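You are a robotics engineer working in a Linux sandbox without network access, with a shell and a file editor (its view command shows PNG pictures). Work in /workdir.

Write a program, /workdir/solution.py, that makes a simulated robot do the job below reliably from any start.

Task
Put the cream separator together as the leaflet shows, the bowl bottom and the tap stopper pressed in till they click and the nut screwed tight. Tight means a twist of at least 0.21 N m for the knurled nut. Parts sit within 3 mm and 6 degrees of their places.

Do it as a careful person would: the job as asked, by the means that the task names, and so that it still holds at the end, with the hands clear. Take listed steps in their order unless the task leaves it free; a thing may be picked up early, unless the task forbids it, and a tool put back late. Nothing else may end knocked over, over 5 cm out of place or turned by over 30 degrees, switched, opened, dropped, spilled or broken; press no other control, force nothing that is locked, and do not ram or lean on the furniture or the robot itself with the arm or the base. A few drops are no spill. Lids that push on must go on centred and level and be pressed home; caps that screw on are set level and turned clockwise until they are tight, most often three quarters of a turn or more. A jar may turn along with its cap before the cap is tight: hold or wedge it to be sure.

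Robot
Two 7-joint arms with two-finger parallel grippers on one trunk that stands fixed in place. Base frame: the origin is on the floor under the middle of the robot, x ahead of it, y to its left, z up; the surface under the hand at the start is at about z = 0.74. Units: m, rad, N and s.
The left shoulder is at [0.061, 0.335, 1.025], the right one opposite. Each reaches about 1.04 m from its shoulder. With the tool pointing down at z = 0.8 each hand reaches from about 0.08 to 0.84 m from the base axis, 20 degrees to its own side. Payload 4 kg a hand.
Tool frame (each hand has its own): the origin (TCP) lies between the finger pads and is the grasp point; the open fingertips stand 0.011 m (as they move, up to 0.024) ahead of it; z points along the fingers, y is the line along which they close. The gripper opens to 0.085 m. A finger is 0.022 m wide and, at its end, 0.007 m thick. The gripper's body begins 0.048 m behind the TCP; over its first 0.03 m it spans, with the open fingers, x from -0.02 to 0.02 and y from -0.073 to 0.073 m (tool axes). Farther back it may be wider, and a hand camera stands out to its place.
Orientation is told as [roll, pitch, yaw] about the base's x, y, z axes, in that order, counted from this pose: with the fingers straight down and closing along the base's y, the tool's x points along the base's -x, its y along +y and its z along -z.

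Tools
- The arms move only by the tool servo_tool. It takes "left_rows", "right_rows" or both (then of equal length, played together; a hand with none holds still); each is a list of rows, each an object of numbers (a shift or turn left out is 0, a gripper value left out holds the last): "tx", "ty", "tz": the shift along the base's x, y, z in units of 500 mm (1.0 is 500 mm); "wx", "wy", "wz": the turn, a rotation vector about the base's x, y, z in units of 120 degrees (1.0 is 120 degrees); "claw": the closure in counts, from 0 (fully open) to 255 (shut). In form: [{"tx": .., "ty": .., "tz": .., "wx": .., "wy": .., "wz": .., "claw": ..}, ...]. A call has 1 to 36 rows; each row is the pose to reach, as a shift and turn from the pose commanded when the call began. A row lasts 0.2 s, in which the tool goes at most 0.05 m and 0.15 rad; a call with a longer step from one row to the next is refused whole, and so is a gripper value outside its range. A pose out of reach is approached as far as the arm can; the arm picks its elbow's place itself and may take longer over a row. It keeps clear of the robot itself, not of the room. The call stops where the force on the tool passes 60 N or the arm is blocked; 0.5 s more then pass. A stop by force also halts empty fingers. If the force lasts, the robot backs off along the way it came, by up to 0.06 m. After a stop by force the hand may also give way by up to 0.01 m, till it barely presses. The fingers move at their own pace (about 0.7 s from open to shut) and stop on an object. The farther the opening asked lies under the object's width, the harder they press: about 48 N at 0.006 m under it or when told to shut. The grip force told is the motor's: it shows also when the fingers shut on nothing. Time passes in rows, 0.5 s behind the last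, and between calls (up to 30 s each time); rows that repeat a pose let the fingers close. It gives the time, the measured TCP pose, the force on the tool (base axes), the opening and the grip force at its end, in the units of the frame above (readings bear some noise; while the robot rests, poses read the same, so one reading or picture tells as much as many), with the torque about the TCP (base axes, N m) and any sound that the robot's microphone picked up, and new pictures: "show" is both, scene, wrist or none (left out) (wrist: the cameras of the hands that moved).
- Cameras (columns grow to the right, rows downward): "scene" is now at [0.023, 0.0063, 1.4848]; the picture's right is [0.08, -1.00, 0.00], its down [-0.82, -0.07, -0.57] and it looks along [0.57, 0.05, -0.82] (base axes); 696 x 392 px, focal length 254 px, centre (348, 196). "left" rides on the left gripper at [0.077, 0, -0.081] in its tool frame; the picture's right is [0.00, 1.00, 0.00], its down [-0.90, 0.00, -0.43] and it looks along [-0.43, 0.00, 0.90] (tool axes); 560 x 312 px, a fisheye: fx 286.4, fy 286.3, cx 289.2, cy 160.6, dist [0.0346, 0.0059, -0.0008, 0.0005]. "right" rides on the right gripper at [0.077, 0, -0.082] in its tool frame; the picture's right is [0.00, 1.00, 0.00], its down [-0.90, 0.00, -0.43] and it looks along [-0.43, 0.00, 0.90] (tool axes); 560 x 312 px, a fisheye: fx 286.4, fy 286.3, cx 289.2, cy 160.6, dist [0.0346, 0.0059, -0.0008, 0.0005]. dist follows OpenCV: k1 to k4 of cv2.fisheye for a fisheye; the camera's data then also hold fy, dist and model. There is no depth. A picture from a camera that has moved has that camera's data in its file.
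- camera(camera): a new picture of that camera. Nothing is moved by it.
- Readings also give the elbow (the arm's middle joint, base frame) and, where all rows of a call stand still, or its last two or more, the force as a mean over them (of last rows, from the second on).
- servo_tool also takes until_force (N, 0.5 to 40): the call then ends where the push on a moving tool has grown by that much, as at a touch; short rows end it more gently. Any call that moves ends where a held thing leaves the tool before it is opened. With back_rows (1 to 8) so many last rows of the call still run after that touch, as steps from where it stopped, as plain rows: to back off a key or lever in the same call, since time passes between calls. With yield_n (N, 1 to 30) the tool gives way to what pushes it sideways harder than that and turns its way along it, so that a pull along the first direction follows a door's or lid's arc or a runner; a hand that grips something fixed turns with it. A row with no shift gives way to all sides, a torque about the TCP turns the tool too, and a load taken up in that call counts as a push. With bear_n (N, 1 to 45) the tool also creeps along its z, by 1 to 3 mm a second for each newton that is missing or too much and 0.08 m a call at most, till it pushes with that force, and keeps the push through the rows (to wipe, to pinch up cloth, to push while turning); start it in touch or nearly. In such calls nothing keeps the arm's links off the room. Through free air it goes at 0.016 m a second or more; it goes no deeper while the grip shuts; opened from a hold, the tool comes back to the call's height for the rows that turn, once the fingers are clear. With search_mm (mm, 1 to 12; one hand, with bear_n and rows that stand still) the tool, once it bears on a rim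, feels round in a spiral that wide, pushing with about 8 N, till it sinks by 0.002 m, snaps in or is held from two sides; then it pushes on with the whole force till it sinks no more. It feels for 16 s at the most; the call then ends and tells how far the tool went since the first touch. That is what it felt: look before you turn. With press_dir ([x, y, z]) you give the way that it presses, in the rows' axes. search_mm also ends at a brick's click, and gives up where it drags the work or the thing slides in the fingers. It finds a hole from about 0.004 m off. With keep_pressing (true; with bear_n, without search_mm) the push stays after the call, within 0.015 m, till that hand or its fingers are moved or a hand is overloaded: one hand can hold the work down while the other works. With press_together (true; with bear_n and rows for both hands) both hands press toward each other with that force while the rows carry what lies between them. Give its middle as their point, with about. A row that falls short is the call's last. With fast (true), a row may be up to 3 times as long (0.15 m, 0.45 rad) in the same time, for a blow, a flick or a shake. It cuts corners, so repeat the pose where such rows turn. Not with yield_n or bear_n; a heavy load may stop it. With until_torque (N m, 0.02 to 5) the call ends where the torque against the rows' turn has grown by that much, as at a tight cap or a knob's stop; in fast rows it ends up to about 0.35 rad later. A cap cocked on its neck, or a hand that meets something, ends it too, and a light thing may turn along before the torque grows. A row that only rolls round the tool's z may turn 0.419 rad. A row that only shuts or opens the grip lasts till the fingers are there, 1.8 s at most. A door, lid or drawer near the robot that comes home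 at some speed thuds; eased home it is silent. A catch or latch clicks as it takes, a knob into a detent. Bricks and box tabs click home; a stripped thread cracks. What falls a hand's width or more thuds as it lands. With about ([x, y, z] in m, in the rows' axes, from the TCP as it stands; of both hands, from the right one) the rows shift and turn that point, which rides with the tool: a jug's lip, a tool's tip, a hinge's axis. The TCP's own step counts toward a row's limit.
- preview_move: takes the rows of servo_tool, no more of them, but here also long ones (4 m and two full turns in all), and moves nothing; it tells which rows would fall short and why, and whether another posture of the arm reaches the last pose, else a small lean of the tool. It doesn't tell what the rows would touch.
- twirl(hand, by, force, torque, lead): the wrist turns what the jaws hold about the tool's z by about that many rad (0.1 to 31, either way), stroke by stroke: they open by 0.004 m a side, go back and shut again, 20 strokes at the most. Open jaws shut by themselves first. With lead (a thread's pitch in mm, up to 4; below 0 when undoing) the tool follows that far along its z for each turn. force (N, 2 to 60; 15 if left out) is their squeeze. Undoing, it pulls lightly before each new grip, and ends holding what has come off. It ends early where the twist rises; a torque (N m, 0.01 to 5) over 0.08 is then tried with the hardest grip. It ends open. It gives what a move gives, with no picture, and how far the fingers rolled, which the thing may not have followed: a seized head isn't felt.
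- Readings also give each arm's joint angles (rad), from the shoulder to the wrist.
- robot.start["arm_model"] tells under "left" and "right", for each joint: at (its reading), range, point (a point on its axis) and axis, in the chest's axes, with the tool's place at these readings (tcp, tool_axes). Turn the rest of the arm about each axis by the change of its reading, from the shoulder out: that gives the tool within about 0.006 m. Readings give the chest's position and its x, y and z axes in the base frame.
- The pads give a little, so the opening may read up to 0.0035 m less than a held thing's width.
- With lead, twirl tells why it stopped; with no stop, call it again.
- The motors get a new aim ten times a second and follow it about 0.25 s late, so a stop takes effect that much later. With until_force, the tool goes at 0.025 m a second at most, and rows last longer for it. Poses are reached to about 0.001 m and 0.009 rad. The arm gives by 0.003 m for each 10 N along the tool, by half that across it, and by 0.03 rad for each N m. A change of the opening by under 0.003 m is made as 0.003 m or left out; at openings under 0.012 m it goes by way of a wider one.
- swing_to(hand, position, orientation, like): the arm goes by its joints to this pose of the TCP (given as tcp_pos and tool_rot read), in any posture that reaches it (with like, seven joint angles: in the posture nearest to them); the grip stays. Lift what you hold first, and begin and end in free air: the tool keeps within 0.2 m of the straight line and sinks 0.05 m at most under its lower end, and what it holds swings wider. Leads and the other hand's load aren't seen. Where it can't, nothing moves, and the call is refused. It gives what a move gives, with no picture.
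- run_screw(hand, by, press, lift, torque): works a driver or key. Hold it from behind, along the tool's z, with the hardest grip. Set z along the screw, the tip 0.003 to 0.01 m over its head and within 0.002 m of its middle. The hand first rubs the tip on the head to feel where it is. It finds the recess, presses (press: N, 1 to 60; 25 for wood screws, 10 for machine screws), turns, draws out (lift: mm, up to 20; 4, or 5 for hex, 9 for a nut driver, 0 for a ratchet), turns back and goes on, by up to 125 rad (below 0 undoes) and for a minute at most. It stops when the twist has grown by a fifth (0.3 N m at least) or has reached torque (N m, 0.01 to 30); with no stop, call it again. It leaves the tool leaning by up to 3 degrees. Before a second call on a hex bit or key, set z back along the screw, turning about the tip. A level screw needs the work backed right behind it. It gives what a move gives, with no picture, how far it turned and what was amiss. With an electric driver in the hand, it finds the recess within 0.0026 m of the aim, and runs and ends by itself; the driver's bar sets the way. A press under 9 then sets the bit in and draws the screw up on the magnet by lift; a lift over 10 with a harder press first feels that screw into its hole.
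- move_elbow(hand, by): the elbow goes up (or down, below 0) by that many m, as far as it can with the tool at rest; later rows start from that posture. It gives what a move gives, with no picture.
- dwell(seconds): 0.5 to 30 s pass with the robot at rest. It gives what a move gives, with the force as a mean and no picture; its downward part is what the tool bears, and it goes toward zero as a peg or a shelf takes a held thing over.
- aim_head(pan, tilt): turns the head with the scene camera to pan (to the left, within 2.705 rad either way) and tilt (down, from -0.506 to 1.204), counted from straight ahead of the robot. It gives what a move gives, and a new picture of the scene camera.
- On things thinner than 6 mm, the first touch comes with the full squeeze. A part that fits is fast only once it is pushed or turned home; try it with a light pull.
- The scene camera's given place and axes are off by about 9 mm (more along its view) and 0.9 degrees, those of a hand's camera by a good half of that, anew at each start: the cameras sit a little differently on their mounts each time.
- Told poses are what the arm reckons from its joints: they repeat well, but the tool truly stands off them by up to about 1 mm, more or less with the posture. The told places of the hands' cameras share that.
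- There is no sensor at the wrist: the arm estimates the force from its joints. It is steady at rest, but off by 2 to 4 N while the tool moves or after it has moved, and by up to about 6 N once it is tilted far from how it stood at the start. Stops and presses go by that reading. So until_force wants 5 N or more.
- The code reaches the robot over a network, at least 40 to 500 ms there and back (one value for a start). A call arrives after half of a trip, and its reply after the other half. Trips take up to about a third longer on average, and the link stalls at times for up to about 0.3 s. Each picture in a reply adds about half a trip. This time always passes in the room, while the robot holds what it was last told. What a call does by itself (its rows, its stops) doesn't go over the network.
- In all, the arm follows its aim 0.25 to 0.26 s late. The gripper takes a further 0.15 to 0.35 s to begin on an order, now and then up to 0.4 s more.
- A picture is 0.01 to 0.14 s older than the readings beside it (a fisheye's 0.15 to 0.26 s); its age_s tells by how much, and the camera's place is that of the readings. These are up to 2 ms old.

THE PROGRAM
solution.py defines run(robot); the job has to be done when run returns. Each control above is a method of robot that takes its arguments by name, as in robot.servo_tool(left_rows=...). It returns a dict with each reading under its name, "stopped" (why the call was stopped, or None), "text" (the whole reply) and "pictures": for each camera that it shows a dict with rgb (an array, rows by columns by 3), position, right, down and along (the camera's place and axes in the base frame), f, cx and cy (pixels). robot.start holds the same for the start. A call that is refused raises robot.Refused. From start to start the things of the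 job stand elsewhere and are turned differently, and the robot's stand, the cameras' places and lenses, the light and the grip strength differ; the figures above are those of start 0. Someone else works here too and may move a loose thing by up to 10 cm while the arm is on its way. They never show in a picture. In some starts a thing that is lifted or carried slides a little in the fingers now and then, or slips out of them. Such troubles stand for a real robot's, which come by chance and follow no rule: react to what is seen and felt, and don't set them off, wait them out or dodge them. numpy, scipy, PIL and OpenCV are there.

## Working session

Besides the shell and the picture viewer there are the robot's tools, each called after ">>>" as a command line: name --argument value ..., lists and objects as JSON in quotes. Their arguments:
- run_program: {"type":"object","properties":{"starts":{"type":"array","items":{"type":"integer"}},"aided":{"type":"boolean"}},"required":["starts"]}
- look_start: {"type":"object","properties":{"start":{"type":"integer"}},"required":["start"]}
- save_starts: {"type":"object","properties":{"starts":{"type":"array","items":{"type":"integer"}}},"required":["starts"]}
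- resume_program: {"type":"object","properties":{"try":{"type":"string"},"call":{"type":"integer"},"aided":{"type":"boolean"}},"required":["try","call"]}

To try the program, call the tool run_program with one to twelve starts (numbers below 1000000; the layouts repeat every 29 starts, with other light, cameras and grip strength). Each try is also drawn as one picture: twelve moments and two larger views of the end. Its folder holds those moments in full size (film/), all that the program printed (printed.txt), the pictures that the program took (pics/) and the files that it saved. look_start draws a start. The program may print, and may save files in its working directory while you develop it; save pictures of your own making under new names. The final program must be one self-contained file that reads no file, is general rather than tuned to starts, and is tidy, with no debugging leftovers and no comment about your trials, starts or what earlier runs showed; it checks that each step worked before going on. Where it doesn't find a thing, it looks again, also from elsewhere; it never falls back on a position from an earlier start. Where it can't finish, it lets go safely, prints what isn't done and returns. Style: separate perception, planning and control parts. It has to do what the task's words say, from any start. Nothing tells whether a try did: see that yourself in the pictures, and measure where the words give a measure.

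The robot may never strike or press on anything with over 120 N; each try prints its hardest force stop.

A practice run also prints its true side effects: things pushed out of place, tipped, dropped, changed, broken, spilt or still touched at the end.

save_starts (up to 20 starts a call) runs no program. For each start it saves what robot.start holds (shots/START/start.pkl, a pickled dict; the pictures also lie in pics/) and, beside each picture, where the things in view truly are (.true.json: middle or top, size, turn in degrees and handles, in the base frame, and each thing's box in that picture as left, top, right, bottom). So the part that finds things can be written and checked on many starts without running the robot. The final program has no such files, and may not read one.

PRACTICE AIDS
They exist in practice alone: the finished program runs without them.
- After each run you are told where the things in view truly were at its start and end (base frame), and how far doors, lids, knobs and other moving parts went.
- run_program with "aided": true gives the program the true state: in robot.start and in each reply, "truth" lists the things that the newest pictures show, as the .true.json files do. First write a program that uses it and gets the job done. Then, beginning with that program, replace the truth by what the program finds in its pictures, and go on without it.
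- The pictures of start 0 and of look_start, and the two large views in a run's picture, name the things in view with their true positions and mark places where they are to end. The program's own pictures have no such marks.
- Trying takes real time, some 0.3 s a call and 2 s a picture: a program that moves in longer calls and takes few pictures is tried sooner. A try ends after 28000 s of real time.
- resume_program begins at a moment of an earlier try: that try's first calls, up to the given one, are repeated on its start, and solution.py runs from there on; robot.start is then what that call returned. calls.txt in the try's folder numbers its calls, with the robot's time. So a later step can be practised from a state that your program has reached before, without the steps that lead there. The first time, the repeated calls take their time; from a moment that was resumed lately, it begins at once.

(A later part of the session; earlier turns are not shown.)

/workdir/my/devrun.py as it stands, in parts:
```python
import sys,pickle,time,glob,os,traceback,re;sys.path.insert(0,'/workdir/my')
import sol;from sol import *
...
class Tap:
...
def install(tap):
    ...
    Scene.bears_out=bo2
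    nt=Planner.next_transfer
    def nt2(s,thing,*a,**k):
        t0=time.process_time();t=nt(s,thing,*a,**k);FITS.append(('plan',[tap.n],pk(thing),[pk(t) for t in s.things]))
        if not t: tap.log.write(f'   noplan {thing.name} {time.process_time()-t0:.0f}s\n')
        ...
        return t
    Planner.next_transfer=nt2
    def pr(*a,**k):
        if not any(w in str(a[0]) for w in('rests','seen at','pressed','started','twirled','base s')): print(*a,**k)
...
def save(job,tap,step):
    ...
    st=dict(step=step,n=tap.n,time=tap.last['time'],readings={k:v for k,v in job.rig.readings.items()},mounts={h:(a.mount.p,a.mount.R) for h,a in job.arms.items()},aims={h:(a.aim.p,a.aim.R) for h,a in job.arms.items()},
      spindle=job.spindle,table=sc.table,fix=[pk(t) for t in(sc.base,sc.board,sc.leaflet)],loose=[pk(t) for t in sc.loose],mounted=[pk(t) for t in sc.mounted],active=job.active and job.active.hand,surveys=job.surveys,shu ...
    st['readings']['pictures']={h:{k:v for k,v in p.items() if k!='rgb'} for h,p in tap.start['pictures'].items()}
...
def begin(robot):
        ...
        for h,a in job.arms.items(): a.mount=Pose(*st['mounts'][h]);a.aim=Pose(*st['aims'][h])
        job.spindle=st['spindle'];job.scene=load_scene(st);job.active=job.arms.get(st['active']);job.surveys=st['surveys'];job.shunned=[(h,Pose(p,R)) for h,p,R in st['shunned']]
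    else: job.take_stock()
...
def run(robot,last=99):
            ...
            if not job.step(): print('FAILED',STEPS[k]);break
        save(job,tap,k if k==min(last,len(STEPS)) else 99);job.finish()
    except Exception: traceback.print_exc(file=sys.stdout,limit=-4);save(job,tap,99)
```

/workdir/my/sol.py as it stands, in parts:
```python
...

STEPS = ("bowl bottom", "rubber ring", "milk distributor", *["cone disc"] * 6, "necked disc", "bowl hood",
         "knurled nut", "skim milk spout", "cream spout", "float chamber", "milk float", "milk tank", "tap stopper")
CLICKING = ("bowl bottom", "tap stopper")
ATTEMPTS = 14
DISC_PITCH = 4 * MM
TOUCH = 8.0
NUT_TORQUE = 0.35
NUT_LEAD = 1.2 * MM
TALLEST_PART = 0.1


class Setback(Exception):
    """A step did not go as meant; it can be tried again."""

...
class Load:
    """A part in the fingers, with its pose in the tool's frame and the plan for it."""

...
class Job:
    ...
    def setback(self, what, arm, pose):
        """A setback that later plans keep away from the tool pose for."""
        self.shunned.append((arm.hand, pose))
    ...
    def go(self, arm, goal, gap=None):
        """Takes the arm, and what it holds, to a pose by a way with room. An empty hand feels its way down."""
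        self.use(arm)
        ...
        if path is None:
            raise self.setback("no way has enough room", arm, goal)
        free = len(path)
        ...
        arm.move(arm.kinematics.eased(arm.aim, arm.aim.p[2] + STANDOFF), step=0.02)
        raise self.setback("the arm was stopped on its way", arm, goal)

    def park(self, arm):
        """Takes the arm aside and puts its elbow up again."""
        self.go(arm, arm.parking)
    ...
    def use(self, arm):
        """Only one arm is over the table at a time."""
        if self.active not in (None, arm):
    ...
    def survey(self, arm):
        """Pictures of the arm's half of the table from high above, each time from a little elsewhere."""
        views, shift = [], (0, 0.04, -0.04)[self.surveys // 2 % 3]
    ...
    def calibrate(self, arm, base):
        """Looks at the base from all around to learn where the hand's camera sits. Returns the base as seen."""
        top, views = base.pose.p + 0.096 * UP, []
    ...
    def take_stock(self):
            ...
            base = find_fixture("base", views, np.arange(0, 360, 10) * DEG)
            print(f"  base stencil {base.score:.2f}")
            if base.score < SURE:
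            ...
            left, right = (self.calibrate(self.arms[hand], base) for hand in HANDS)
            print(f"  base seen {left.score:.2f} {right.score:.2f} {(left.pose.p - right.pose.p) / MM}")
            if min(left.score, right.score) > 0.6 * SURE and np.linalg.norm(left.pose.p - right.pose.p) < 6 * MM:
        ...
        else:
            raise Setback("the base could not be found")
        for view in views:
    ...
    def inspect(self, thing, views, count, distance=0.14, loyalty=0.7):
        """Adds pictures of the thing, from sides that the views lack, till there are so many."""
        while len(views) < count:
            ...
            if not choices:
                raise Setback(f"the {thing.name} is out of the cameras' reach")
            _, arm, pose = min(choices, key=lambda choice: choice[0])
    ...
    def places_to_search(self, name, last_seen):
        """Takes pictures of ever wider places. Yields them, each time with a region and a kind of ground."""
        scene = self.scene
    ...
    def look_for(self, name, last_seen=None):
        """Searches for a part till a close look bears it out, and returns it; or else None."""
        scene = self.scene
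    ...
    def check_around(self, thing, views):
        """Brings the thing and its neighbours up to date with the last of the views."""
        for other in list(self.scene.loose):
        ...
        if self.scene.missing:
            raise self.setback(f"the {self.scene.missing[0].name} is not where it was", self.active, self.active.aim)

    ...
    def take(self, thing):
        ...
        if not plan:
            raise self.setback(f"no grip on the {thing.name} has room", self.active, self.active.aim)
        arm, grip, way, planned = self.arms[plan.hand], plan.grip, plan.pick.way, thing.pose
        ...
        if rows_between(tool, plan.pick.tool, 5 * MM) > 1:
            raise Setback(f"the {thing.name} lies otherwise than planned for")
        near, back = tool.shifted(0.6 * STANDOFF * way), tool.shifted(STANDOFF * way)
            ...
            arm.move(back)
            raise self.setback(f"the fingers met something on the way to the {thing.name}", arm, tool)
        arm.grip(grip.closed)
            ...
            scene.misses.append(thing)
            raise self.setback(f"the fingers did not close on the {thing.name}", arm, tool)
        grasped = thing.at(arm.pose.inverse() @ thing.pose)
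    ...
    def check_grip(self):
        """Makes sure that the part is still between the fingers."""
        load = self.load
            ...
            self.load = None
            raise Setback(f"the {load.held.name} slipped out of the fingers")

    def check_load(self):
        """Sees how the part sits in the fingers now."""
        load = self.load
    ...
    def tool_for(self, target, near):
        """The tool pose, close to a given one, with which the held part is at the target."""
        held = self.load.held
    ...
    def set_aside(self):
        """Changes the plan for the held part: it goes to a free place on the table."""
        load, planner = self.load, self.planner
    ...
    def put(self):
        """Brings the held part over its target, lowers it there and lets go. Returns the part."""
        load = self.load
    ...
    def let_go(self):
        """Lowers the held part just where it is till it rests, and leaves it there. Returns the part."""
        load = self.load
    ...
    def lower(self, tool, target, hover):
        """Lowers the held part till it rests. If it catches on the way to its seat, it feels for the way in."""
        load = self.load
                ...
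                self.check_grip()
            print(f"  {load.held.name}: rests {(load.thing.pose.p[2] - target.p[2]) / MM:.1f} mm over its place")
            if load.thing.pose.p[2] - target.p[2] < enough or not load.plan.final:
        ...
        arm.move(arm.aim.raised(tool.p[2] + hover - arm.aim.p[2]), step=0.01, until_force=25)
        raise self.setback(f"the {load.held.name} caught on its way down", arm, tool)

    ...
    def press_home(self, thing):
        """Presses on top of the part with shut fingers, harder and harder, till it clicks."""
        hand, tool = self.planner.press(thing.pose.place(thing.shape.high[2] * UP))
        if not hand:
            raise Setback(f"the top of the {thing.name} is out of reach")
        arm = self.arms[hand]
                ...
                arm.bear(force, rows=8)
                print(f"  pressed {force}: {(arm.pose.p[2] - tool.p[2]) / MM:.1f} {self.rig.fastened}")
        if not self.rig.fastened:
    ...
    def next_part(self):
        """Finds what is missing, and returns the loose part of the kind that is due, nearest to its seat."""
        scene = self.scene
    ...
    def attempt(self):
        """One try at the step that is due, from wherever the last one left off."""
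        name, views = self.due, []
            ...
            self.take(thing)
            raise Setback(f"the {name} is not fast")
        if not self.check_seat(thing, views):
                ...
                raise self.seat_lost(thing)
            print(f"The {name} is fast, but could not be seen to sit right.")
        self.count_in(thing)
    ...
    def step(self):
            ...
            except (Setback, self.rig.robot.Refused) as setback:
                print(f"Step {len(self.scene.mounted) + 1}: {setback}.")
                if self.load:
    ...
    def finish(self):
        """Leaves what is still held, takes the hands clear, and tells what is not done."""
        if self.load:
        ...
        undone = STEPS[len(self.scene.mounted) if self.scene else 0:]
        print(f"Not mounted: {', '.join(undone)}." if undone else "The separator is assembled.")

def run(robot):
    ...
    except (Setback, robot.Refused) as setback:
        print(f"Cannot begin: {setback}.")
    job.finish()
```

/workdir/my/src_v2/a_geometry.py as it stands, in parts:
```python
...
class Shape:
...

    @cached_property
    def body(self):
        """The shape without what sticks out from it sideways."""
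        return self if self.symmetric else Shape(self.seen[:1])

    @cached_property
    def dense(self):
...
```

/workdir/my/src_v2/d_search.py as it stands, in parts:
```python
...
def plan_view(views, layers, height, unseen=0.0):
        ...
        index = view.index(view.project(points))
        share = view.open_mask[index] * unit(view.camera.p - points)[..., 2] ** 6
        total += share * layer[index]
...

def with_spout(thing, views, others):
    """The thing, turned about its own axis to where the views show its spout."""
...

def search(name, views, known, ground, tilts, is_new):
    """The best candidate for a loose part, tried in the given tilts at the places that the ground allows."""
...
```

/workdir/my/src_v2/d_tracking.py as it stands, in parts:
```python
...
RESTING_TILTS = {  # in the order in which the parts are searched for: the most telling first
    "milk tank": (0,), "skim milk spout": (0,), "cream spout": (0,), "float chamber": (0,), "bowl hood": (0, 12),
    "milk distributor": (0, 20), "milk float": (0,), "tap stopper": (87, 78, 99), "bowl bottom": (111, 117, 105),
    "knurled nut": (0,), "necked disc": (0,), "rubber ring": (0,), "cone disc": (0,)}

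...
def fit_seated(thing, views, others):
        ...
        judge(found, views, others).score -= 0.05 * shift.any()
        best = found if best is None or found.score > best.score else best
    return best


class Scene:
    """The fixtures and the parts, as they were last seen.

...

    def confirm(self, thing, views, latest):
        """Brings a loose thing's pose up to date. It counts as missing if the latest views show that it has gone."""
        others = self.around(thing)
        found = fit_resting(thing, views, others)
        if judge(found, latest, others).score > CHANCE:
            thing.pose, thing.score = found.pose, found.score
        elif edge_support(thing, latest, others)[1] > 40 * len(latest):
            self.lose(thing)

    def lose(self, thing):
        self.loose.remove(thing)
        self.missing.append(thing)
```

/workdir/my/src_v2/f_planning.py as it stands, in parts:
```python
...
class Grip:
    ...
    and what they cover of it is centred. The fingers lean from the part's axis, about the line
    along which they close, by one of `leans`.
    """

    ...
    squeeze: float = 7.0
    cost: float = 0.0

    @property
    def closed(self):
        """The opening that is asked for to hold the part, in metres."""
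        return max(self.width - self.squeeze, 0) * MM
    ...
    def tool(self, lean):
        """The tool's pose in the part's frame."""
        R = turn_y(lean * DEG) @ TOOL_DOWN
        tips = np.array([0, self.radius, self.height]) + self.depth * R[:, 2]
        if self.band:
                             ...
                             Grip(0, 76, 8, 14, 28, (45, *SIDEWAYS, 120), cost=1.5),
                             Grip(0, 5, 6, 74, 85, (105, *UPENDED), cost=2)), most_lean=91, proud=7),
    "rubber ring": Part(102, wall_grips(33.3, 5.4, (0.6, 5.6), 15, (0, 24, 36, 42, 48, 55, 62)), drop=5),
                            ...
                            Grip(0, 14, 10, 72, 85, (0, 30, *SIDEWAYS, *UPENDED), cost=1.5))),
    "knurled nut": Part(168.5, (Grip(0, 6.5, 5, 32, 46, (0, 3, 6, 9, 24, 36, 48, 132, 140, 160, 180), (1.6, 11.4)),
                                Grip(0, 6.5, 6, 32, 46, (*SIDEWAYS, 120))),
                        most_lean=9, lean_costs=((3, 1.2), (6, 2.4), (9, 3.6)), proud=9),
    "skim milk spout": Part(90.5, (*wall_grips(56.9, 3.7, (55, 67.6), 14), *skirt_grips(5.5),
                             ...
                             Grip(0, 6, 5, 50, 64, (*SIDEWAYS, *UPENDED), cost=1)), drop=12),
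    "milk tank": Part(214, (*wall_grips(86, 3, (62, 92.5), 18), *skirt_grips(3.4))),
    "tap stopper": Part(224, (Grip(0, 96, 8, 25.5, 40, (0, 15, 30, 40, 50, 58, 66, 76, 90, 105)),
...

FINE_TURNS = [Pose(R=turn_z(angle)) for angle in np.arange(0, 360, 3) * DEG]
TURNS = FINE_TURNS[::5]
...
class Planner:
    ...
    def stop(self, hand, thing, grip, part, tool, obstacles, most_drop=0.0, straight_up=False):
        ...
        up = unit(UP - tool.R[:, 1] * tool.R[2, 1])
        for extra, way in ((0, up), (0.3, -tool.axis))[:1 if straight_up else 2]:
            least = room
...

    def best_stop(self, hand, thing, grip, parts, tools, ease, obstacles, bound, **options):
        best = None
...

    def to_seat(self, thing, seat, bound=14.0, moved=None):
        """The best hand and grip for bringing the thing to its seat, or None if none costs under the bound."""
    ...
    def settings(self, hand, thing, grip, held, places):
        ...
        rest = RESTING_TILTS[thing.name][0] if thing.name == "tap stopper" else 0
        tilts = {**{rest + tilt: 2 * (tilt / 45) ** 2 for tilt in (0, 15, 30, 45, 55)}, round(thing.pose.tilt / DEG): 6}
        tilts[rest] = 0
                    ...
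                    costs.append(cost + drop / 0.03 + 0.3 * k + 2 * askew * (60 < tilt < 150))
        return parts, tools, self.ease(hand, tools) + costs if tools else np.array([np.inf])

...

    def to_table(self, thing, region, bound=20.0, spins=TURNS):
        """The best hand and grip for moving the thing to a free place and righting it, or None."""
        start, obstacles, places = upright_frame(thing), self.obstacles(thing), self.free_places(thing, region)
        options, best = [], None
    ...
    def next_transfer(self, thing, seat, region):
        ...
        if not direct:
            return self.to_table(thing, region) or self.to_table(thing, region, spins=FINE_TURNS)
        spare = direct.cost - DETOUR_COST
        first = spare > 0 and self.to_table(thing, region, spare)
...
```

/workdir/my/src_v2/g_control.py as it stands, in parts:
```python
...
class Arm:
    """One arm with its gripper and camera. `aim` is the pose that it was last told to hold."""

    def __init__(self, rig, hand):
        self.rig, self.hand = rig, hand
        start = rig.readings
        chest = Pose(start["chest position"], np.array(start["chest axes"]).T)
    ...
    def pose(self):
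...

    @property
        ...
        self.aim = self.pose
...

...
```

```bash
cd /workdir; export OMP_NUM_THREADS=1 OPENBLAS_NUM_THREADS=1; python - <<'E'
import sys;sys.path.insert(0,'my')
from ed import *
# ---- control
sub('src/g_control.py',
'''    """One arm with its gripper and camera. `aim` is the pose that it was last told to hold."""
''','''    """One arm with its gripper and camera.

    `aim` is the pose that it was last told to hold; `offset` is what its readings lack to agree with the other arm's.
    """
''',
'''        self.rig, self.hand = rig, hand
''','''        self.rig, self.hand, self.offset = rig, hand, np.zeros(3)
''',
'''        return Pose(self.read("tcp_pos"), Rotation.from_euler("xyz", self.read("tool_rot")).as_matrix() @ TOOL_DOWN)
''','''        return Pose(self.read("tcp_pos") + self.offset,
                    Rotation.from_euler("xyz", self.read("tool_rot")).as_matrix() @ TOOL_DOWN)
''',
"position=goal.p.tolist()","position=(goal.p - self.offset).tolist()",
'''Tells whether the torque was reached."""''','''Tells why it stopped, if it did."""''',
'''        return "twist" in (reply["stopped"] or "")''','''        return reply["stopped"] or ""''')
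# ---- tracking
between('src/d_tracking.py','    def confirm(','    def lose(','''    def confirm(self, thing, views, latest):
        """Brings a loose thing's pose up to date. It counts as missing if the latest views show that it has gone."""
        others = self.around(thing)
        joint = fit_resting(thing, views, others)
        for found in (joint, fit(joint, latest, stiffness(1.5 * MM, 0.02), (8, 6, 4, 3, 2, 2), others)):
            borne_out, visible = edge_support(found, latest, others)
            if borne_out > CHANCE * (visible + 5):
                thing.pose, thing.score = found.pose, joint.score
                return
        if visible > 40 * len(latest):
            self.lose(thing)

''')
sub('src/d_tracking.py','''        best = found if best is None or found.score > best.score else best
    return best
''','''        best = found if best is None or found.score > best.score else best
    if not best.shape.symmetric and spout_score(best, views, others) < CHANCE:
        turned = with_spout(best, views, others)
        best = judge(turned, views, others) if spout_score(turned, views, others) > SURE else best
    return best
''')
between('src/d_search.py','def with_spout(','def search(','''def spout_score(thing, views, others):
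    return judge(Thing(thing.name, thing.shape.spout, thing.pose), views, [*others, thing]).score


def with_spout(thing, views, others):
    """The thing, turned about its own axis to where the views show its spout."""
    poses = [thing.pose @ Pose(R=turn_z(angle)) for angle in np.arange(0, 360, 6) * DEG]
    poses.sort(key=lambda pose: -colour_support(Thing(thing.name, thing.shape.spout, pose), views, others))
    fits = [fit(thing.at(pose), views, stiffness(3 * MM, 0.06), others=others) for pose in poses[:6]]
    return max(fits, key=lambda found: spout_score(found, views, others))


''')
sub('src/a_geometry.py','''    @cached_property
    def dense(self):''','''    @cached_property
    def spout(self):
        return Shape(self.seen[1:])

    @cached_property
    def dense(self):''')
# ---- planning
sub('src/f_planning.py',
'''    along which they close, by one of `leans`.
''','''    along which they close, by one of `leans`; that line is turned by `roll` toward the part's axis.
''',
'''    cost: float = 0.0

    @property
    def closed''','''    cost: float = 0.0
    roll: float = 0.0

    @property
    def closed''',
"        R = turn_y(lean * DEG) @ TOOL_DOWN\n","        R = turn([self.roll * DEG, 0, 0]) @ turn_y(lean * DEG) @ TOOL_DOWN\n",
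'''                             Grip(0, 5, 6, 74, 85, (105, *UPENDED), cost=2)), most_lean=91, proud=7),''',
'''                             Grip(0, 5, 6, 74, 85, (105, *UPENDED), cost=2),
                             *(Grip(-37 * side, 7, 20, 14, 28, (0,), cost=2, roll=90 * side) for side in (-1, 1))),
                        most_lean=91, proud=7),''',
"(0, 3, 6, 9, 24, 36, 48, 132, 140, 160, 180)","(0, 1.5, 3, 12, 24, 36, 48, 132, 140, 160, 180)",
"most_lean=9, lean_costs=((3, 1.2), (6, 2.4), (9, 3.6)), proud=9)","most_lean=3, lean_costs=((1.5, 3), (3, 6)), proud=9)",
'''    "milk tank": Part(214, (*wall_grips(86, 3, (62, 92.5), 18), *skirt_grips(3.4))),''',
'''    "milk tank": Part(214, (Grip(0, 17, 5, 25, 42, (0, 6, 12, 18, 24), (10.5, 26)),
                            *wall_grips(86, 3, (62, 92.5), 18, cost=5), *skirt_grips(3.4))),''',
'''FINE_TURNS = [''','''STEPS = ("bowl bottom", "rubber ring", "milk distributor", *["cone disc"] * 6, "necked disc", "bowl hood",
         "knurled nut", "skim milk spout", "cream spout", "float chamber", "milk float", "milk tank", "tap stopper")
DISC_PITCH = 4 * MM


def seats_on(base):
    """Every part in its place, in the order of the leaflet."""
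    return [Thing(name, SHAPES[name], Pose(base.p + (PARTS[name].seat * MM + DISC_PITCH * STEPS[:k].count(name)) * UP,
                                           turn_z(base.yaw + PARTS[name].spout * DEG))) for k, name in enumerate(STEPS)]


FINE_TURNS = [''')
between('src/f_planning.py','''        for extra, way in ((0, up)''','    def best_stop','''        stops = []
        for extra, way in ((0, up), (0.3, -tool.axis))[:1 if straight_up else 2]:
            least = room
            for back in (0.0, 0.012, 0.026, STANDOFF):
                away = tool.raised(drop).shifted(back * way)
                last = min(near.hand_room(kinematics, away, opening) for near in (itself, obstacles))
                least = min(least, last + 2 * MM)
                if least <= 2 * MM * (room > 2 * MM) or obstacles.room(thing.shape, part.shifted(back * way)) < snug:
                    break
            else:
                if np.isfinite(kinematics.strain(away.p, away.R)):
                    crowding = 1.0 * (1 - min(least / (4 * MM), 1)) ** 2 + 0.3 * (1 - least / AMPLE)
                    narrow = 2.0 * max(1 - last / (5 * MM), 0)
                    stops.append(Stop(tool, part, way, extra + narrow + crowding * (drop == 0) + drop / 0.02, drop))
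                    if not narrow:
                        break
        return min(stops, key=lambda stop: stop.cost, default=None)

''')
sub('src/f_planning.py','''    def to_seat(self, thing, seat''','''    def can_take(self, thing, *left_out, bound=7.0):
        """Whether some grip on the thing has room and is not too awkward, if some other things were gone."""
        start, obstacles = upright_frame(thing), self.obstacles(thing, *left_out)
        for hand, grip, _, held in self.grasps(PARTS[thing.name]):
            tools = [start @ spin @ held for spin in TURNS]
            if self.best_stop(hand, thing, grip, [start] * len(tools), tools, self.ease(hand, tools), obstacles, bound):
                return True
        return False

    def to_seat(self, thing, seat''')
between('src/f_planning.py','''        tilts = {**{rest + tilt''','''        return parts, tools, self.ease''','''        now = round(thing.pose.tilt / DEG)
        tilts = {now: 6 if now < 125 else 12, **{rest + tilt: 2 * (tilt / 45) ** 2 for tilt in (0, 15, 30, 45, 55)}}
        fingers_down = turn_z(-heading(held.axis - 0.1 * held.R[:, 0]))
        hand_points = np.vstack([BODY_SHAPE.hull, finger_shapes(grip.opening)[1].hull])
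        parts, tools, costs = [], [], []
        for tilt, cost in tilts.items():
            part = resting_pose(thing.shape, turn_y(tilt * DEG) @ fingers_down)
            tool = part @ held
            drop = max(0, TABLE + 6 * MM - tool.place(hand_points)[:, 2].min())
            if drop < MOST_DROP and tool.axis[2] < 0.05:
                for (k, place), spin in itertools.product(enumerate(places), TURNS[::2]):
                    move = Pose([*place, 0], spin.R)
                    home = self.kinematics["left" if place[1] > 0 else "right"].shoulder[:2] - place
                    askew = 1 - np.cos(heading(spin.R @ part.axis) - heading(home))
                    parts.append(move @ part)
                    tools.append(move @ tool)
                    costs.append(cost + drop / 0.03 + 0.3 * k + 2 * askew * (60 < tilt < 150))
''')
sub('src/f_planning.py','''    def to_table(self, thing, region, bound=20.0, spins=TURNS):
        """The best hand and grip for moving the thing to a free place and righting it, or None."""
''','''    def put_aside(self, thing, region):
        """The best hand and grip for moving the thing to a free place and righting it, or None."""
        return self.to_table(thing, region) or self.to_table(thing, region, spins=FINE_TURNS)

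    def to_table(self, thing, region, bound=20.0, spins=TURNS):
''',
"            return self.to_table(thing, region) or self.to_table(thing, region, spins=FINE_TURNS)\n        spare","            return self.put_aside(thing, region)\n        spare")
E
cat > src/h_job.py <<'E'


# ======================================================================================
# The job
# ======================================================================================

NUT = "knurled nut"
CLICKING = ("bowl bottom", "tap stopper")
ATTEMPTS = 16
TOUCH = 8.0
PULL = 18.0
NUT_TORQUE = 0.35
NUT_LEAD = 1.2 * MM
TALLEST_PART = 0.1


class Setback(Exception):
    """A step did not go as meant; it can be tried again."""


@dataclass
class Load:
    """A part in the fingers, with its pose in the tool's frame and the plan for it."""

    arm: Arm
    plan: Transfer
    grasped: Thing
    held: Thing
    setbacks: int = 0

    @property
    def thing(self):
        return self.held.at(self.arm.pose @ self.held.pose)


def sits(thing, seat, proud=0.0):
    """Whether the thing is on the seat, or no more than so many millimetres proud of it."""
    off = (thing.pose.p - seat.pose.p) / MM
    turned = 0 if thing.shape.symmetric else wrap(thing.pose.yaw - seat.pose.yaw)
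    return (thing.name == seat.name and np.hypot(*off[:2]) < 2.7 and -2.7 < off[2] < 2.7 + proud
            and thing.pose.tilt < 5 * DEG and abs(turned) < 4 * DEG)


class Job:
    def __init__(self, robot):
        self.rig = Rig(robot)
        self.arms = self.rig.arms
        self.scene = self.active = self.load = None
        self.seats, self.shunned, self.reachable, self.surveys = [], [], [], 0
        self.stack_in_doubt = False

    @property
    def planner(self):
        return Planner({hand: arm.kinematics for hand, arm in self.arms.items()}, self.scene.things, self.shunned)

    @property
    def seat(self):
        """The part that is due, in its place."""
        return self.seats[len(self.scene.mounted)]

    def off_axis(self, point):
        return np.linalg.norm((point - self.scene.base.pose.p)[:2])

    def setback(self, what, arm, pose):
        """A setback that later plans keep away from the tool pose for."""
        self.shunned.append((arm.hand, pose))
        return Setback(what)

    # ---------------------------------------------------------------- getting about

    def go(self, arm, goal, gap=None):
        """Takes the arm, and what it holds, to a pose by a way with room. An empty hand feels its way down."""
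        self.use(arm)
        if arm.twisted and goal is not arm.parking:
            self.park(arm)
        held = self.load and self.load.held
        path = self.planner.route(arm.hand, arm.aim, goal, max(arm.gap, gap or 0), held)
        if path is None:
            raise self.setback("no way has enough room", arm, goal)
        free = len(path)
        while not held and free and path[free - 1].p[2] < TABLE + TALLEST_PART + fingertip(0):
            free -= 1
        if arm.follow(path[:free], gap) and arm.follow(path[free:], gap, until_force=2 * TOUCH):
            return
        self.stack_in_doubt |= self.off_axis(arm.pose.p) < 0.2
        if held:
            self.check_grip()
        arm.move(arm.kinematics.eased(arm.aim, arm.aim.p[2] + STANDOFF), step=0.02)
        raise self.setback("the arm was stopped on its way", arm, goal)

    def park(self, arm):
        """Takes the arm aside and puts its elbow up again."""
        self.go(arm, arm.parking)
        arm.swing_to(arm.parking)

    def use(self, arm):
        """Only one arm is over the table at a time."""
        if self.active not in (None, arm):
            self.park(self.active)
        self.active = arm

    # ---------------------------------------------------------------- looking

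    def survey(self, arm):
        """Pictures of the arm's half of the table from high above, each time from a little elsewhere."""
        views, shift = [], (0, 0.04, -0.04)[self.surveys // 2 % 3]
        for x, y, lean in ((0.52, 0.42, 20), (0.76, 0.42, 28), (0.76, 0.12, 28), (0.52, 0.12, 20)):
            R = tool_axes(0, lean * DEG)
            eye = np.array([x - abs(shift), (y + shift) * arm.side, TABLE + 0.46])
            arm.move(Pose(eye - R @ arm.mount.p, R))
            views.append(arm.look())
        arm.move(arm.parking)
        self.surveys += 1
        return views

    def calibrate(self, arm, base):
        """Looks at the base from all around to learn where the hand's camera sits. Returns the base as seen."""
        top, views = base.pose.p + 0.096 * UP, []
        outward = heading(top - arm.kinematics.shoulder)
        above = arm.kinematics.within_reach(Pose(top + 0.25 * UP, tool_axes(outward, 10 * DEG)))
        arm.move(above)
        for side, lean, ahead in ((0, 25, 0.11), (75, 15, 0.09), (130, -15, 0.09), (0, 10, 0.07), (-75, 15, 0.09),
                                  (-130, -15, 0.09)):
            R = turn(level(outward - np.pi / 2) * 12 * DEG * (side != 0)) @ tool_axes(outward + side * DEG, lean * DEG)
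            arm.move(arm.kinematics.within_reach(Pose(top - ahead * R[:, 2], R)), MAX_GAP if side else 0.03)
            views.append(arm.look())
        arm.move(above)
        arm.move(arm.parking)
        base = base.at(base.pose)
        calibrate(arm.mount, views, [base], [stiffness((0.02, 0.02, 0.5 * MM), (0.002, 0.002, 0.1))], views[:2])
        return judge(base, views, ())

    def take_stock(self):
        """Finds the base, calibrates both cameras and arms on it, and notes where everything lies."""
        for arm in self.arms.values():
            arm.move(arm.aim.raised(max(0.0, TABLE + 0.38 - arm.aim.p[2])))
            arm.swing_to(arm.parking) or arm.move(arm.parking)
        for _ in range(3):
            views = {hand: self.survey(arm) for hand, arm in self.arms.items()}
            base = find_fixture("base", views["left"] + views["right"], np.arange(0, 360, 10) * DEG)
            print(f"  base stencil {base.score:.2f}")
            if base.score < SURE:
                continue
            left, right = (self.calibrate(self.arms[hand], base) for hand in HANDS)
            print(f"  base seen {left.score:.2f} {right.score:.2f} {(left.pose.p - right.pose.p) / MM}")
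            if min(left.score, right.score) > 0.6 * SURE and np.linalg.norm(left.pose.p - right.pose.p) < 6 * MM:
                break
        else:
            raise Setback("the base could not be found")
        base.pose = Pose([*(left.pose.p + right.pose.p)[:2] / 2, TABLE],
                         turn_z(heading(left.pose.R[:, 0] + right.pose.R[:, 0])))
        for arm, seen in zip(self.arms.values(), (left, right)):
            arm.offset = (base.pose.p - seen.pose.p) * (1, 1, 0)
            arm.aim = arm.aim.shifted(arm.offset)
            for view in views[arm.hand]:
                view.tool = view.tool.shifted(arm.offset)
                vars(view).pop("open_mask", None)
        self.scene, self.seats = Scene(base, views["left"] + views["right"]), seats_on(base.pose)

    def inspect(self, thing, views, count, distance=0.14, loyalty=0.7):
        """Adds pictures of the thing, from sides that the views lack, till there are so many."""
        while len(views) < count:
            choices = [(cost + (3 if views else loyalty) * (arm is not self.active), arm, pose)
                       for arm in self.arms.values()
                       for cost, pose in self.planner.viewpoints(arm.hand, arm.mount, thing, distance, views)]
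            if not choices:
                raise Setback(f"the {thing.name} is out of the cameras' reach")
            _, arm, pose = min(choices, key=lambda choice: choice[0])
            self.go(arm, pose, MAX_GAP)
            views.append(arm.look())
        return views

    def places_to_search(self, name, last_seen):
        """Takes pictures of ever wider places. Yields them, each time with a region and a kind of ground."""
        scene = self.scene
        if last_seen is not None:
            spot = Thing(name, SHAPES[name], Pose([*last_seen[:2], TABLE + 0.03]))
            views = self.inspect(spot, [], 3, 0.28)
            for thing in [thing for thing in scene.loose if np.linalg.norm(thing.centre - spot.centre) < 0.2]:
                scene.confirm(thing, views, views)
            yield views, OpenGround, scene.table & near_cells(last_seen, 0.22)
            yield views, Ledges, near_cells(last_seen, 0.16)
        views = []
        for arm in self.arms.values():
            self.go(arm, arm.parking, MAX_GAP)
            views += self.survey(arm)
        yield views, OpenGround, scene.table
        yield views, Ledges, scene.table
        for angle in np.arange(45, 360, 90) * DEG:
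            foot = scene.base.pose.p + 0.07 * level(angle)
            views = self.inspect(Thing(name, SHAPES[name], Pose(foot)), [], 2, 0.18)
            for ground in (OpenGround, Ledges):
                yield views, ground, near_cells(foot, 0.08)

    def look_for(self, name, last_seen=None):
        """Searches for a part till a close look bears it out, and returns it; or else None."""
        scene = self.scene
        if last_seen is not None and name == self.seat.name and self.off_axis(last_seen) < 0.1:
            views = self.inspect(self.seat, [], 2, 0.1)
            found = fit_seated(self.seat, views, scene.around(self.seat))
            if scene.bears_out(found, views):
                return found
        for views, ground, region in self.places_to_search(name, last_seen):
            found = scene.search(name, views, ground, region, RESTING_TILTS[name])
            if not found or found.score < PLAIN:
                found = scene.search(name, views, ground, region, all_tilts(name))
            if found and found.score > 0.7 * SURE:
                views = self.inspect(found, [], 2)
                found = fit_fallen(found, views, scene.around(found))
                if scene.bears_out(found, views):
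                    return found
        return None

    def check_around(self, thing, views):
        """Brings the thing and its neighbours up to date with the last of the views."""
        for other in list(self.scene.loose):
            if np.linalg.norm(other.centre - thing.centre) < other.shape.radius + thing.shape.radius + 0.04:
                self.scene.confirm(other, views, views[-1:])
        if self.scene.missing:
            raise self.setback(f"the {self.scene.missing[0].name} is not where it was", self.active, self.active.aim)

    # ---------------------------------------------------------------- taking and putting

    def take(self, thing, aside=False):
        """Has a close look at the thing, plans its transfer to its seat or aside, grips it and lifts it."""
        scene = self.scene
        views = self.inspect(thing, [], 1 + (thing.pose.tilt > 3 * DEG))
        self.check_around(thing, views)
        plan = (self.planner.put_aside(thing, scene.table) if aside
                else self.planner.next_transfer(thing, self.seat.pose, scene.table))
        if not plan:
            raise self.setback(f"no grip on the {thing.name} has room", self.active, self.active.aim)
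        arm, grip, way, planned = self.arms[plan.hand], plan.grip, plan.pick.way, thing.pose
        self.go(arm, plan.pick.tool.shifted(STANDOFF * way), grip.opening * MM)
        self.check_around(thing, [*views, arm.look()])
        tool = change(thing.shape, planned, thing.pose) @ plan.pick.tool
        if rows_between(tool, plan.pick.tool, 5 * MM) > 1:
            raise Setback(f"the {thing.name} lies otherwise than planned for")
        self.stack_in_doubt |= self.off_axis(thing.centre) < 0.07
        near, back = tool.shifted(0.6 * STANDOFF * way), tool.shifted(STANDOFF * way)
        if not arm.follow(glide(arm.aim, near) + glide(near, tool, 0.01), until_force=TOUCH + 2):
            arm.move(back)
            raise self.setback(f"the fingers met something on the way to the {thing.name}", arm, tool)
        arm.grip(grip.closed)
        scene.loose.remove(thing)
        if not grip.holds(arm.gap):
            arm.grip(grip.opening * MM)
            arm.move(back)
            scene.missing.append(thing)
            scene.misses.append(thing)
            raise self.setback(f"the fingers did not close on the {thing.name}", arm, tool)
        grasped = thing.at(arm.pose.inverse() @ thing.pose)
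        self.load = Load(arm, plan, grasped, grasped)
        if not arm.move(back, step=0.015, until_force=PULL):
            self.check_grip()
            arm.move(tool, step=0.01)
            self.leave_stuck(thing)
        self.check_load()

    def leave_stuck(self, thing):
        """Lets go of a part that does not come. On its seat it is fast then, or is the nut and wants turning on."""
        arm, way = self.load.arm, self.load.plan.pick.way
        if sits(thing, self.seat, PARTS[thing.name].proud):
            self.rig.fastened = thing.name in CLICKING or thing.name == NUT and self.screw_tight()
        self.release(self.load.thing.pose, way)
        raise self.setback(f"the {thing.name} does not come loose", arm, arm.aim)

    def check_grip(self):
        """Makes sure that the part is still between the fingers."""
        load = self.load
        load.arm.rest()
        if not load.plan.grip.holds(load.arm.gap):
            self.scene.missing.append(load.thing)
            self.load = None
            raise Setback(f"the {load.held.name} slipped out of the fingers")

    def check_load(self):
        """Sees how the part sits in the fingers now."""
        load = self.load
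        view = load.arm.look()
        if not load.plan.grip.holds(load.arm.gap):
            self.check_grip()
        found, slid = fit_held(load.grasped, view, self.scene.around(load.thing))
        if found.score > CHANCE:
            load.held, load.grasped = found, found if slid else load.grasped

    def tool_for(self, target, near):
        """The tool pose, close to a given one, with which the held part is at the target."""
        held = self.load.held
        return change(held.shape, near @ held.pose, target) @ near

    def set_aside(self):
        """Changes the plan for the held part: it goes to a free place on the table."""
        load, planner = self.load, self.planner
        places = planner.free_places(load.thing, self.scene.table)
        stop = planner.set_down(load.arm.hand, load.thing, load.plan.grip, load.held.pose.inverse(), places)
        load.plan.place, load.plan.final = stop or load.plan.pick, False

    def put(self):
        """Brings the held part over its target, lowers it there and lets go. Returns the part."""
        load = self.load
        arm, plan = load.arm, load.plan
        target = self.seat.pose if plan.final else plan.place.part
        hover = max(self.planner.hover(load.held.shape, target), plan.place.drop + 0.012)
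        self.go(arm, self.tool_for(target, plan.place.tool).raised(hover))
        self.check_load()
        tool = self.tool_for(target, plan.place.tool)
        arm.move(tool.raised(hover), step=0.01)
        self.lower(tool, target, hover)
        if plan.final and load.held.name == NUT:
            self.rig.fastened = self.screw_tight()
        return self.release(target, plan.place.way)

    def let_go(self):
        """Lowers the held part just where it is till it rests, and leaves it there. Returns the part."""
        arm = self.load.arm
        arm.move(arm.aim.raised(TABLE - arm.aim.p[2]), step=0.01, until_force=TOUCH)
        return self.release(self.load.thing.pose, UP)

    def release(self, pose, way):
        """Opens the fingers and draws back from the part, which is taken to be at the pose. Returns the part."""
        load, self.load = self.load, None
        load.arm.grip(load.plan.grip.opening * MM)
        self.scene.loose.append(thing := load.held.at(pose))
        load.arm.move(load.arm.aim.shifted(STANDOFF * way), step=0.015)
        return thing

    def lower(self, tool, target, hover):
        """Lowers the held part till it rests. If it catches on the way to its seat, it feels for the way in."""
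        load = self.load
        arm, drop = load.arm, load.plan.place.drop
        enough = max(drop, PARTS[load.held.name].proud * MM) + 2 * MM
        for feel in (True, False):
            arm.move(arm.aim.raised(tool.p[2] + (drop or -4 * MM) - arm.aim.p[2]), step=0.006, until_force=TOUCH)
            if not load.plan.grip.holds(arm.gap):
                self.check_grip()
            print(f"  {load.held.name}: rests {(load.thing.pose.p[2] - target.p[2]) / MM:.1f} mm over its place")
            if load.thing.pose.p[2] - target.p[2] < enough or not load.plan.final:
                return
            if feel:
                self.stack_in_doubt = True
                arm.bear(TOUCH, search_mm=4)
        arm.move(arm.aim.raised(tool.p[2] + hover - arm.aim.p[2]), step=0.01, until_force=PULL)
        raise self.setback(f"the {load.held.name} caught on its way down", arm, tool)

    # ---------------------------------------------------------------- making fast

    def screw_tight(self):
        """Starts the nut on its thread under a light push, and turns it down. Tells whether it got tight."""
        arm = self.load.arm
        arm.bear(TOUCH)
        for _ in range(6):
            stop = arm.twirl(25, NUT_TORQUE, NUT_LEAD)
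            print(f"  twirled: {(self.load.thing.pose.p[2] - self.seat.pose.p[2]) / MM:.1f} {stop[:20]}")
            if stop:
                break
        return "twist" in stop

    def press_home(self, thing):
        """Presses on top of the part with shut fingers, harder and harder, till it clicks."""
        hand, tool = self.planner.press(thing.pose.place(thing.shape.high[2] * UP))
        if not hand:
            raise Setback(f"the top of the {thing.name} is out of reach")
        arm = self.arms[hand]
        self.go(arm, tool.raised(0.025))
        arm.grip(0.0)
        arm.move(tool.raised(-0.012), step=0.005, until_force=TOUCH)
        for force in (20, 32, 45):
            if not self.rig.fastened:
                arm.bear(force, rows=8)
                print(f"  pressed {force}: {(arm.pose.p[2] - tool.p[2]) / MM:.1f} {self.rig.fastened}")
        if not self.rig.fastened:
            arm.move(arm.aim.raised(-0.018), step=0.002)
        arm.move(tool.raised(STANDOFF), step=0.015)

    # ---------------------------------------------------------------- checking

    def check_seat(self, thing, seat, views, proud=0.0):
        """Looks whether the part sits on the seat, if need be from more sides, and notes its pose."""
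        others = self.scene.around(thing)
        for count in (2, 4):
            found = fit_seated(seat, self.inspect(thing, views, count, 0.1), others)
            print(f"  {thing.name}: seen at {(found.pose.p - seat.pose.p) / MM} tilt {found.pose.tilt / DEG:.1f} "
                  f"yaw {wrap(found.pose.yaw - seat.pose.yaw) / DEG * (not thing.shape.symmetric):.1f} score {found.score:.2f}")
            if found.score > SURE and sits(found, seat, proud):
                break
        thing.pose = found.pose
        return found.score > 0.7 * SURE and sits(found, seat, proud)

    def check_stack(self):
        """Makes sure that the mounted parts that show and are not fast still sit; those that do not are loose again."""
        scene, views = self.scene, []
        count, first = len(scene.mounted), STEPS.index(NUT) + 1
        for k in range(first if count > first else max(count - 1, 0), count):
            thing, covered = scene.mounted[k], STEPS[k] == "milk float" and k + 1 < count
            if not (covered or PARTS[thing.name].proud or self.check_seat(thing, self.seats[k], views)):
                scene.loose += scene.mounted[k:]
                del scene.mounted[k:]
                self.rig.fastened = False
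                raise Setback(f"the {thing.name} has been shifted")
        self.stack_in_doubt = False

    # ---------------------------------------------------------------- the steps

    def next_part(self):
        """Finds what is missing, and returns the loose part of the kind that is due, nearest to its seat."""
        scene, name = self.scene, self.seat.name
        while scene.missing:
            thing = scene.missing[-1]
            found = self.look_for(thing.name, thing.centre)
            scene.missing.remove(thing)
            scene.loose += [found] * bool(found)
        if not any(thing.name == name for thing in scene.loose):
            if not (found := self.look_for(name)):
                raise Setback(f"the {name} is nowhere to be seen")
            scene.loose.append(found)
        return min((thing for thing in scene.loose if thing.name == name),
                   key=lambda thing: np.linalg.norm(thing.centre - self.seat.centre))

    def gets_shut_in(self, thing):
        """Whether the stack, grown till it is the thing's turn, would leave the hand no room to take the thing."""
        if self.off_axis(thing.centre) > 0.3 or any(alike(thing, seen, 5 * MM, 10 * DEG) for seen in self.reachable):
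            return False
        planner, turn_number = self.planner, STEPS.index(thing.name)
        margin = 0.012 * level(heading(thing.centre - self.scene.base.pose.p))
        planner.things = ([other for other in planner.things if other.name not in STEPS[:turn_number + 1]]
                          + [seat.at(seat.pose.shifted(margin)) for seat in self.seats[:turn_number]])
        if planner.can_take(thing):
            self.reachable.append(thing.at(thing.pose))
            return False
        return True

    def in_the_way(self, thing):
        """A part to be put aside before the thing is mounted: one on the stack, hemming it in, or soon shut in."""
        planner, others = self.planner, [other for other in self.scene.loose if other is not thing]
        if stacked := [other for other in others if self.off_axis(other.pose.p) < 0.05]:
            return max(stacked, key=lambda other: other.pose.p[2])
        hemmed_in = not planner.can_take(thing, bound=12)
        for other in sorted(others, key=lambda other: np.linalg.norm(other.centre - thing.centre)):
            hems = (hemmed_in and np.linalg.norm(other.centre - thing.centre) < 0.25
                    and planner.can_take(thing, other, bound=12))
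            if (hems or other.name != thing.name and self.gets_shut_in(other)) and planner.can_take(other, bound=12):
                return other
        return None

    def deliver(self):
        """Puts the held part on its seat and returns it; or aside, if that is the plan or it keeps going wrong."""
        load = self.load
        if load.setbacks >= 4:
            return self.scene.lose(self.let_go())
        if load.setbacks >= 2:
            self.set_aside()
        thing = self.put()
        if load.plan.final:
            return thing
        self.shunned.append((load.arm.hand, load.plan.pick.tool))
        return self.scene.lose(thing)

    def attempt(self):
        """One try at the step that is due, from wherever the last one left off."""
        seat, views = self.seat, []
        name, proud = seat.name, PARTS[seat.name].proud
        if not self.load:
            thing = self.next_part()
            if self.stack_in_doubt and self.off_axis(thing.centre) > 0.07:
                self.check_stack()
            if name == NUT and not self.rig.fastened or not sits(thing, seat, proud):
                other = self.in_the_way(thing)
                self.take(other or thing, aside=bool(other))
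        if self.load:
            if not (thing := self.deliver()):
                return
            views.append(self.active.look())
        if name in CLICKING and not self.rig.fastened and self.check_seat(thing, seat, views, proud):
            self.press_home(thing)
            views = []
            if not self.rig.fastened:
                self.take(thing)
        if proud and not self.rig.fastened:
            if not self.load:
                self.scene.lose(thing)
            raise Setback(f"the {name} is not fast")
        if not self.check_seat(thing, seat, views):
            if not proud:
                self.scene.lose(thing)
                raise Setback(f"the {name} does not sit right")
            print(f"The {name} is fast, but could not be seen to sit right.")
        self.scene.loose.remove(thing)
        self.scene.mounted.append(seat.at(seat.pose))
        self.rig.fastened = False
        if self.stack_in_doubt or seat is self.seats[-1]:
            self.check_stack()

    def step(self):
        """Keeps trying till the stack is higher than it has been. Tells whether it is."""
        goal = len(self.scene.mounted) + 1
        for _ in range(ATTEMPTS):
            try:
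                self.attempt()
            except (Setback, self.rig.robot.Refused) as setback:
                print(f"Step {len(self.scene.mounted) + 1}: {setback}.")
                if self.load:
                    self.load.setbacks += 1
            if len(self.scene.mounted) == goal:
                return True
        return False

    def finish(self):
        """Leaves what is still held, takes the hands clear, and tells what is not done."""
        if self.load:
            with suppress(Setback):
                self.set_aside()
                self.put()
        if self.load:
            self.let_go()
        if arm := self.active:
            try:
                self.go(arm, arm.parking)
            except Setback:
                arm.move(arm.kinematics.eased(arm.aim, arm.parking.p[2]), until_force=2 * TOUCH)
        undone = STEPS[len(self.scene.mounted) if self.scene else 0:]
        print(f"Not mounted: {', '.join(undone)}." if undone else "The separator is assembled.")


def run(robot):
    job = Job(robot)
    try:
        job.take_stock()
        while len(job.scene.mounted) < len(STEPS) and job.step():
            pass
    except (Setback, robot.Refused) as setback:
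        print(f"Cannot begin: {setback}.")
    job.finish()
E
python - <<'E'
import sys;sys.path.insert(0,'/workdir/my')
from ed import *
sub('my/devrun.py',"spindle=job.spindle,","offsets={h:a.offset for h,a in job.arms.items()},",
"job.spindle=st['spindle'];job.scene=load_scene(st);","""job.scene=load_scene(st);job.seats=seats_on(job.scene.base.pose)
        for h,a in job.arms.items():
            if 'offsets' in st: a.offset=st['offsets'][h]
            else: a.offset=np.r_[job.scene.base.pose.p[:2]-st['spindle'][h],0];a.aim=a.aim.shifted(a.offset)
        """,
"    nt=Planner.next_transfer\n    def nt2(s,thing,*a,**k):\n","    def nt2(s,thing,*a,nt=None,**k):\n",
"    Planner.next_transfer=nt2\n","""    for nm in ('next_transfer','put_aside'): setattr(Planner,nm,(lambda f:lambda s,*a:nt2(s,*a,nt=f))(getattr(Planner,nm)))
    iw=Job.in_the_way
    def iw2(s,thing):
        t0=time.process_time();r=iw(s,thing)
        if r or time.process_time()-t0>5: tap.log.write(f'## ASIDE {r and r.name} {time.process_time()-t0:.0f}s\\n')
        return r
    Job.in_the_way=iw2
""","job.finish()\n    except","job.finish();save(job,tap,k if k==min(last,len(STEPS)) else 99)\n    except")
E
./build.sh; cat > my/t18.py <<'E'
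# offline planning of whole job from saved scenes (surveys or runs), incl. look-ahead
from t11 import *
import devrun
class A: pass
def job_of(sc):
    j=Job.__new__(Job);K=kin();j.arms={h:A() for h in K}
    for h in K: j.arms[h].kinematics=K[h]
    j.scene=sc;j.seats=seats_on(sc.base.pose);j.shunned=[];j.reachable=[];return j
def scene_of(run):
    f=f'/workdir/runs/{run}/state00.pkl'
    return devrun.load_scene(pickle.load(open(f,'rb'))) if os.path.exists(f) else getscene(run)
import os
def plan(run):
    sc=scene_of(run);j=job_of(sc);out=run;T0=time.process_time()
    for st in j.seats:
        nm=st.name;o=''
        if not [t for t in sc.loose if t.name==nm]: out+=f' | {nm} MISSING';sc.mounted.append(st);continue
        t0=time.process_time();odd=False
        for k in range(5):
            th=j.next_part();oth=j.in_the_way(th);P=j.planner
            tr=P.put_aside(oth,sc.table) if oth else P.next_transfer(th,st.pose,sc.table)
            if oth: o+=f' ASIDE {oth.name}';th=oth
            if not tr: o+=' NONE';break
            o+=' '+desc(tr)+(' rim' if nm=='milk tank' and tr.grip.radius else '')+(' face' if tr.grip.roll else '');odd|=tr.cost>3.5 or nm in('milk tank',NUT) and ' l0 ' not in desc(tr)
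            side=1 if tr.hand=='left' else -1
            if P.route(tr.hand,Pose((0.47,0.5*side,TABLE+0.4),tool_axes(0,15*DEG)),tr.pick.tool.shifted(tr.pick.way*STANDOFF),tr.grip.opening*MM) is None: o+=' NOWAYIN'
            held=th.at(tr.pick.tool.inverse()@tr.pick.part);sc.loose.remove(th);P=j.planner
            hov=max(P.hover(th.shape,tr.place.part),tr.place.drop+0.012)
            if P.route(tr.hand,tr.pick.tool.shifted(tr.pick.way*STANDOFF),tr.place.tool.raised(hov),tr.grip.width*MM,held) is None: o+=' NOROUTE'
            th.pose=tr.place.part
            if not tr.final and th.name!='tap stopper' and th.pose.tilt<60*DEG: th.pose=Pose([*th.pose.p[:2],TABLE],turn_z(th.pose.yaw))
            sc.loose.append(th)
            if tr.final:break
        sc.loose.remove(th);sc.mounted.append(st);dt=time.process_time()-t0
        if dt>10: o+=f' {dt:.0f}s'
        if odd or re.search(r'[A-Z*]|rim|\ds',o): out+=f' | {nm.split()[-1][:4]}'+o
    print(out,f'[{time.process_time()-T0:.0f}s]',flush=True)
import re
if __name__=='__main__':
    import multiprocessing as mp
    cv2.setNumThreads(1)
    with mp.Pool(2) as p:p.map(plan,sys.argv[1:],1)
E
python my/t18.py 019_start15 019_start19 019_start21 019_start20 019_start16 009_start3 008_start14 009_start1
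```

```text
019_start19 | bott ASIDE tap stopper r* c2.8 l90 t4 r c3.1 l66 t46 14s | tank l c0.2 l6 t6 [28s]
019_start15 | bott l* c7.1 l90 t23 face l c0.3 l0 t0 22s | nut l* c1.3 l24 t24 l c1.6 l0 t0 | tank l c0.2 l6 t6 [35s]
019_start21 | bott ASIDE milk float r* c2.2 l10 t10 r c2.3 l82 t22 10s | nut l* c1.9 l36 t36 l c2.4 l0 t0 | tank l c0.7 l12 t12 [25s]
019_start20 | stop l* c3.5 l110 t22 l c4.3 l66 t26 14s [35s]
019_start16 | tank l c0.2 l6 t6 | stop r c4.9 l66 t25 [23s]
009_start3 | bott r c6.0 l82 t33 | nut r c9.5 l3 t3 | tank l c0.3 l12 t12 [23s]
009_start1 | bott r c3.9 l90 t25 | tank l c0.9 l12 t12 | stop r* c2.2 l105 t17 r c3.2 l66 t26 [18s]
008_start14 | spou l* c1.0 l24 t24 l c1.7 l12 t12 12s | floa r* c3.1 l38 t38 l c0.4 l10 t10 16s | tank l c2.2 l24 t24 [102s]
```

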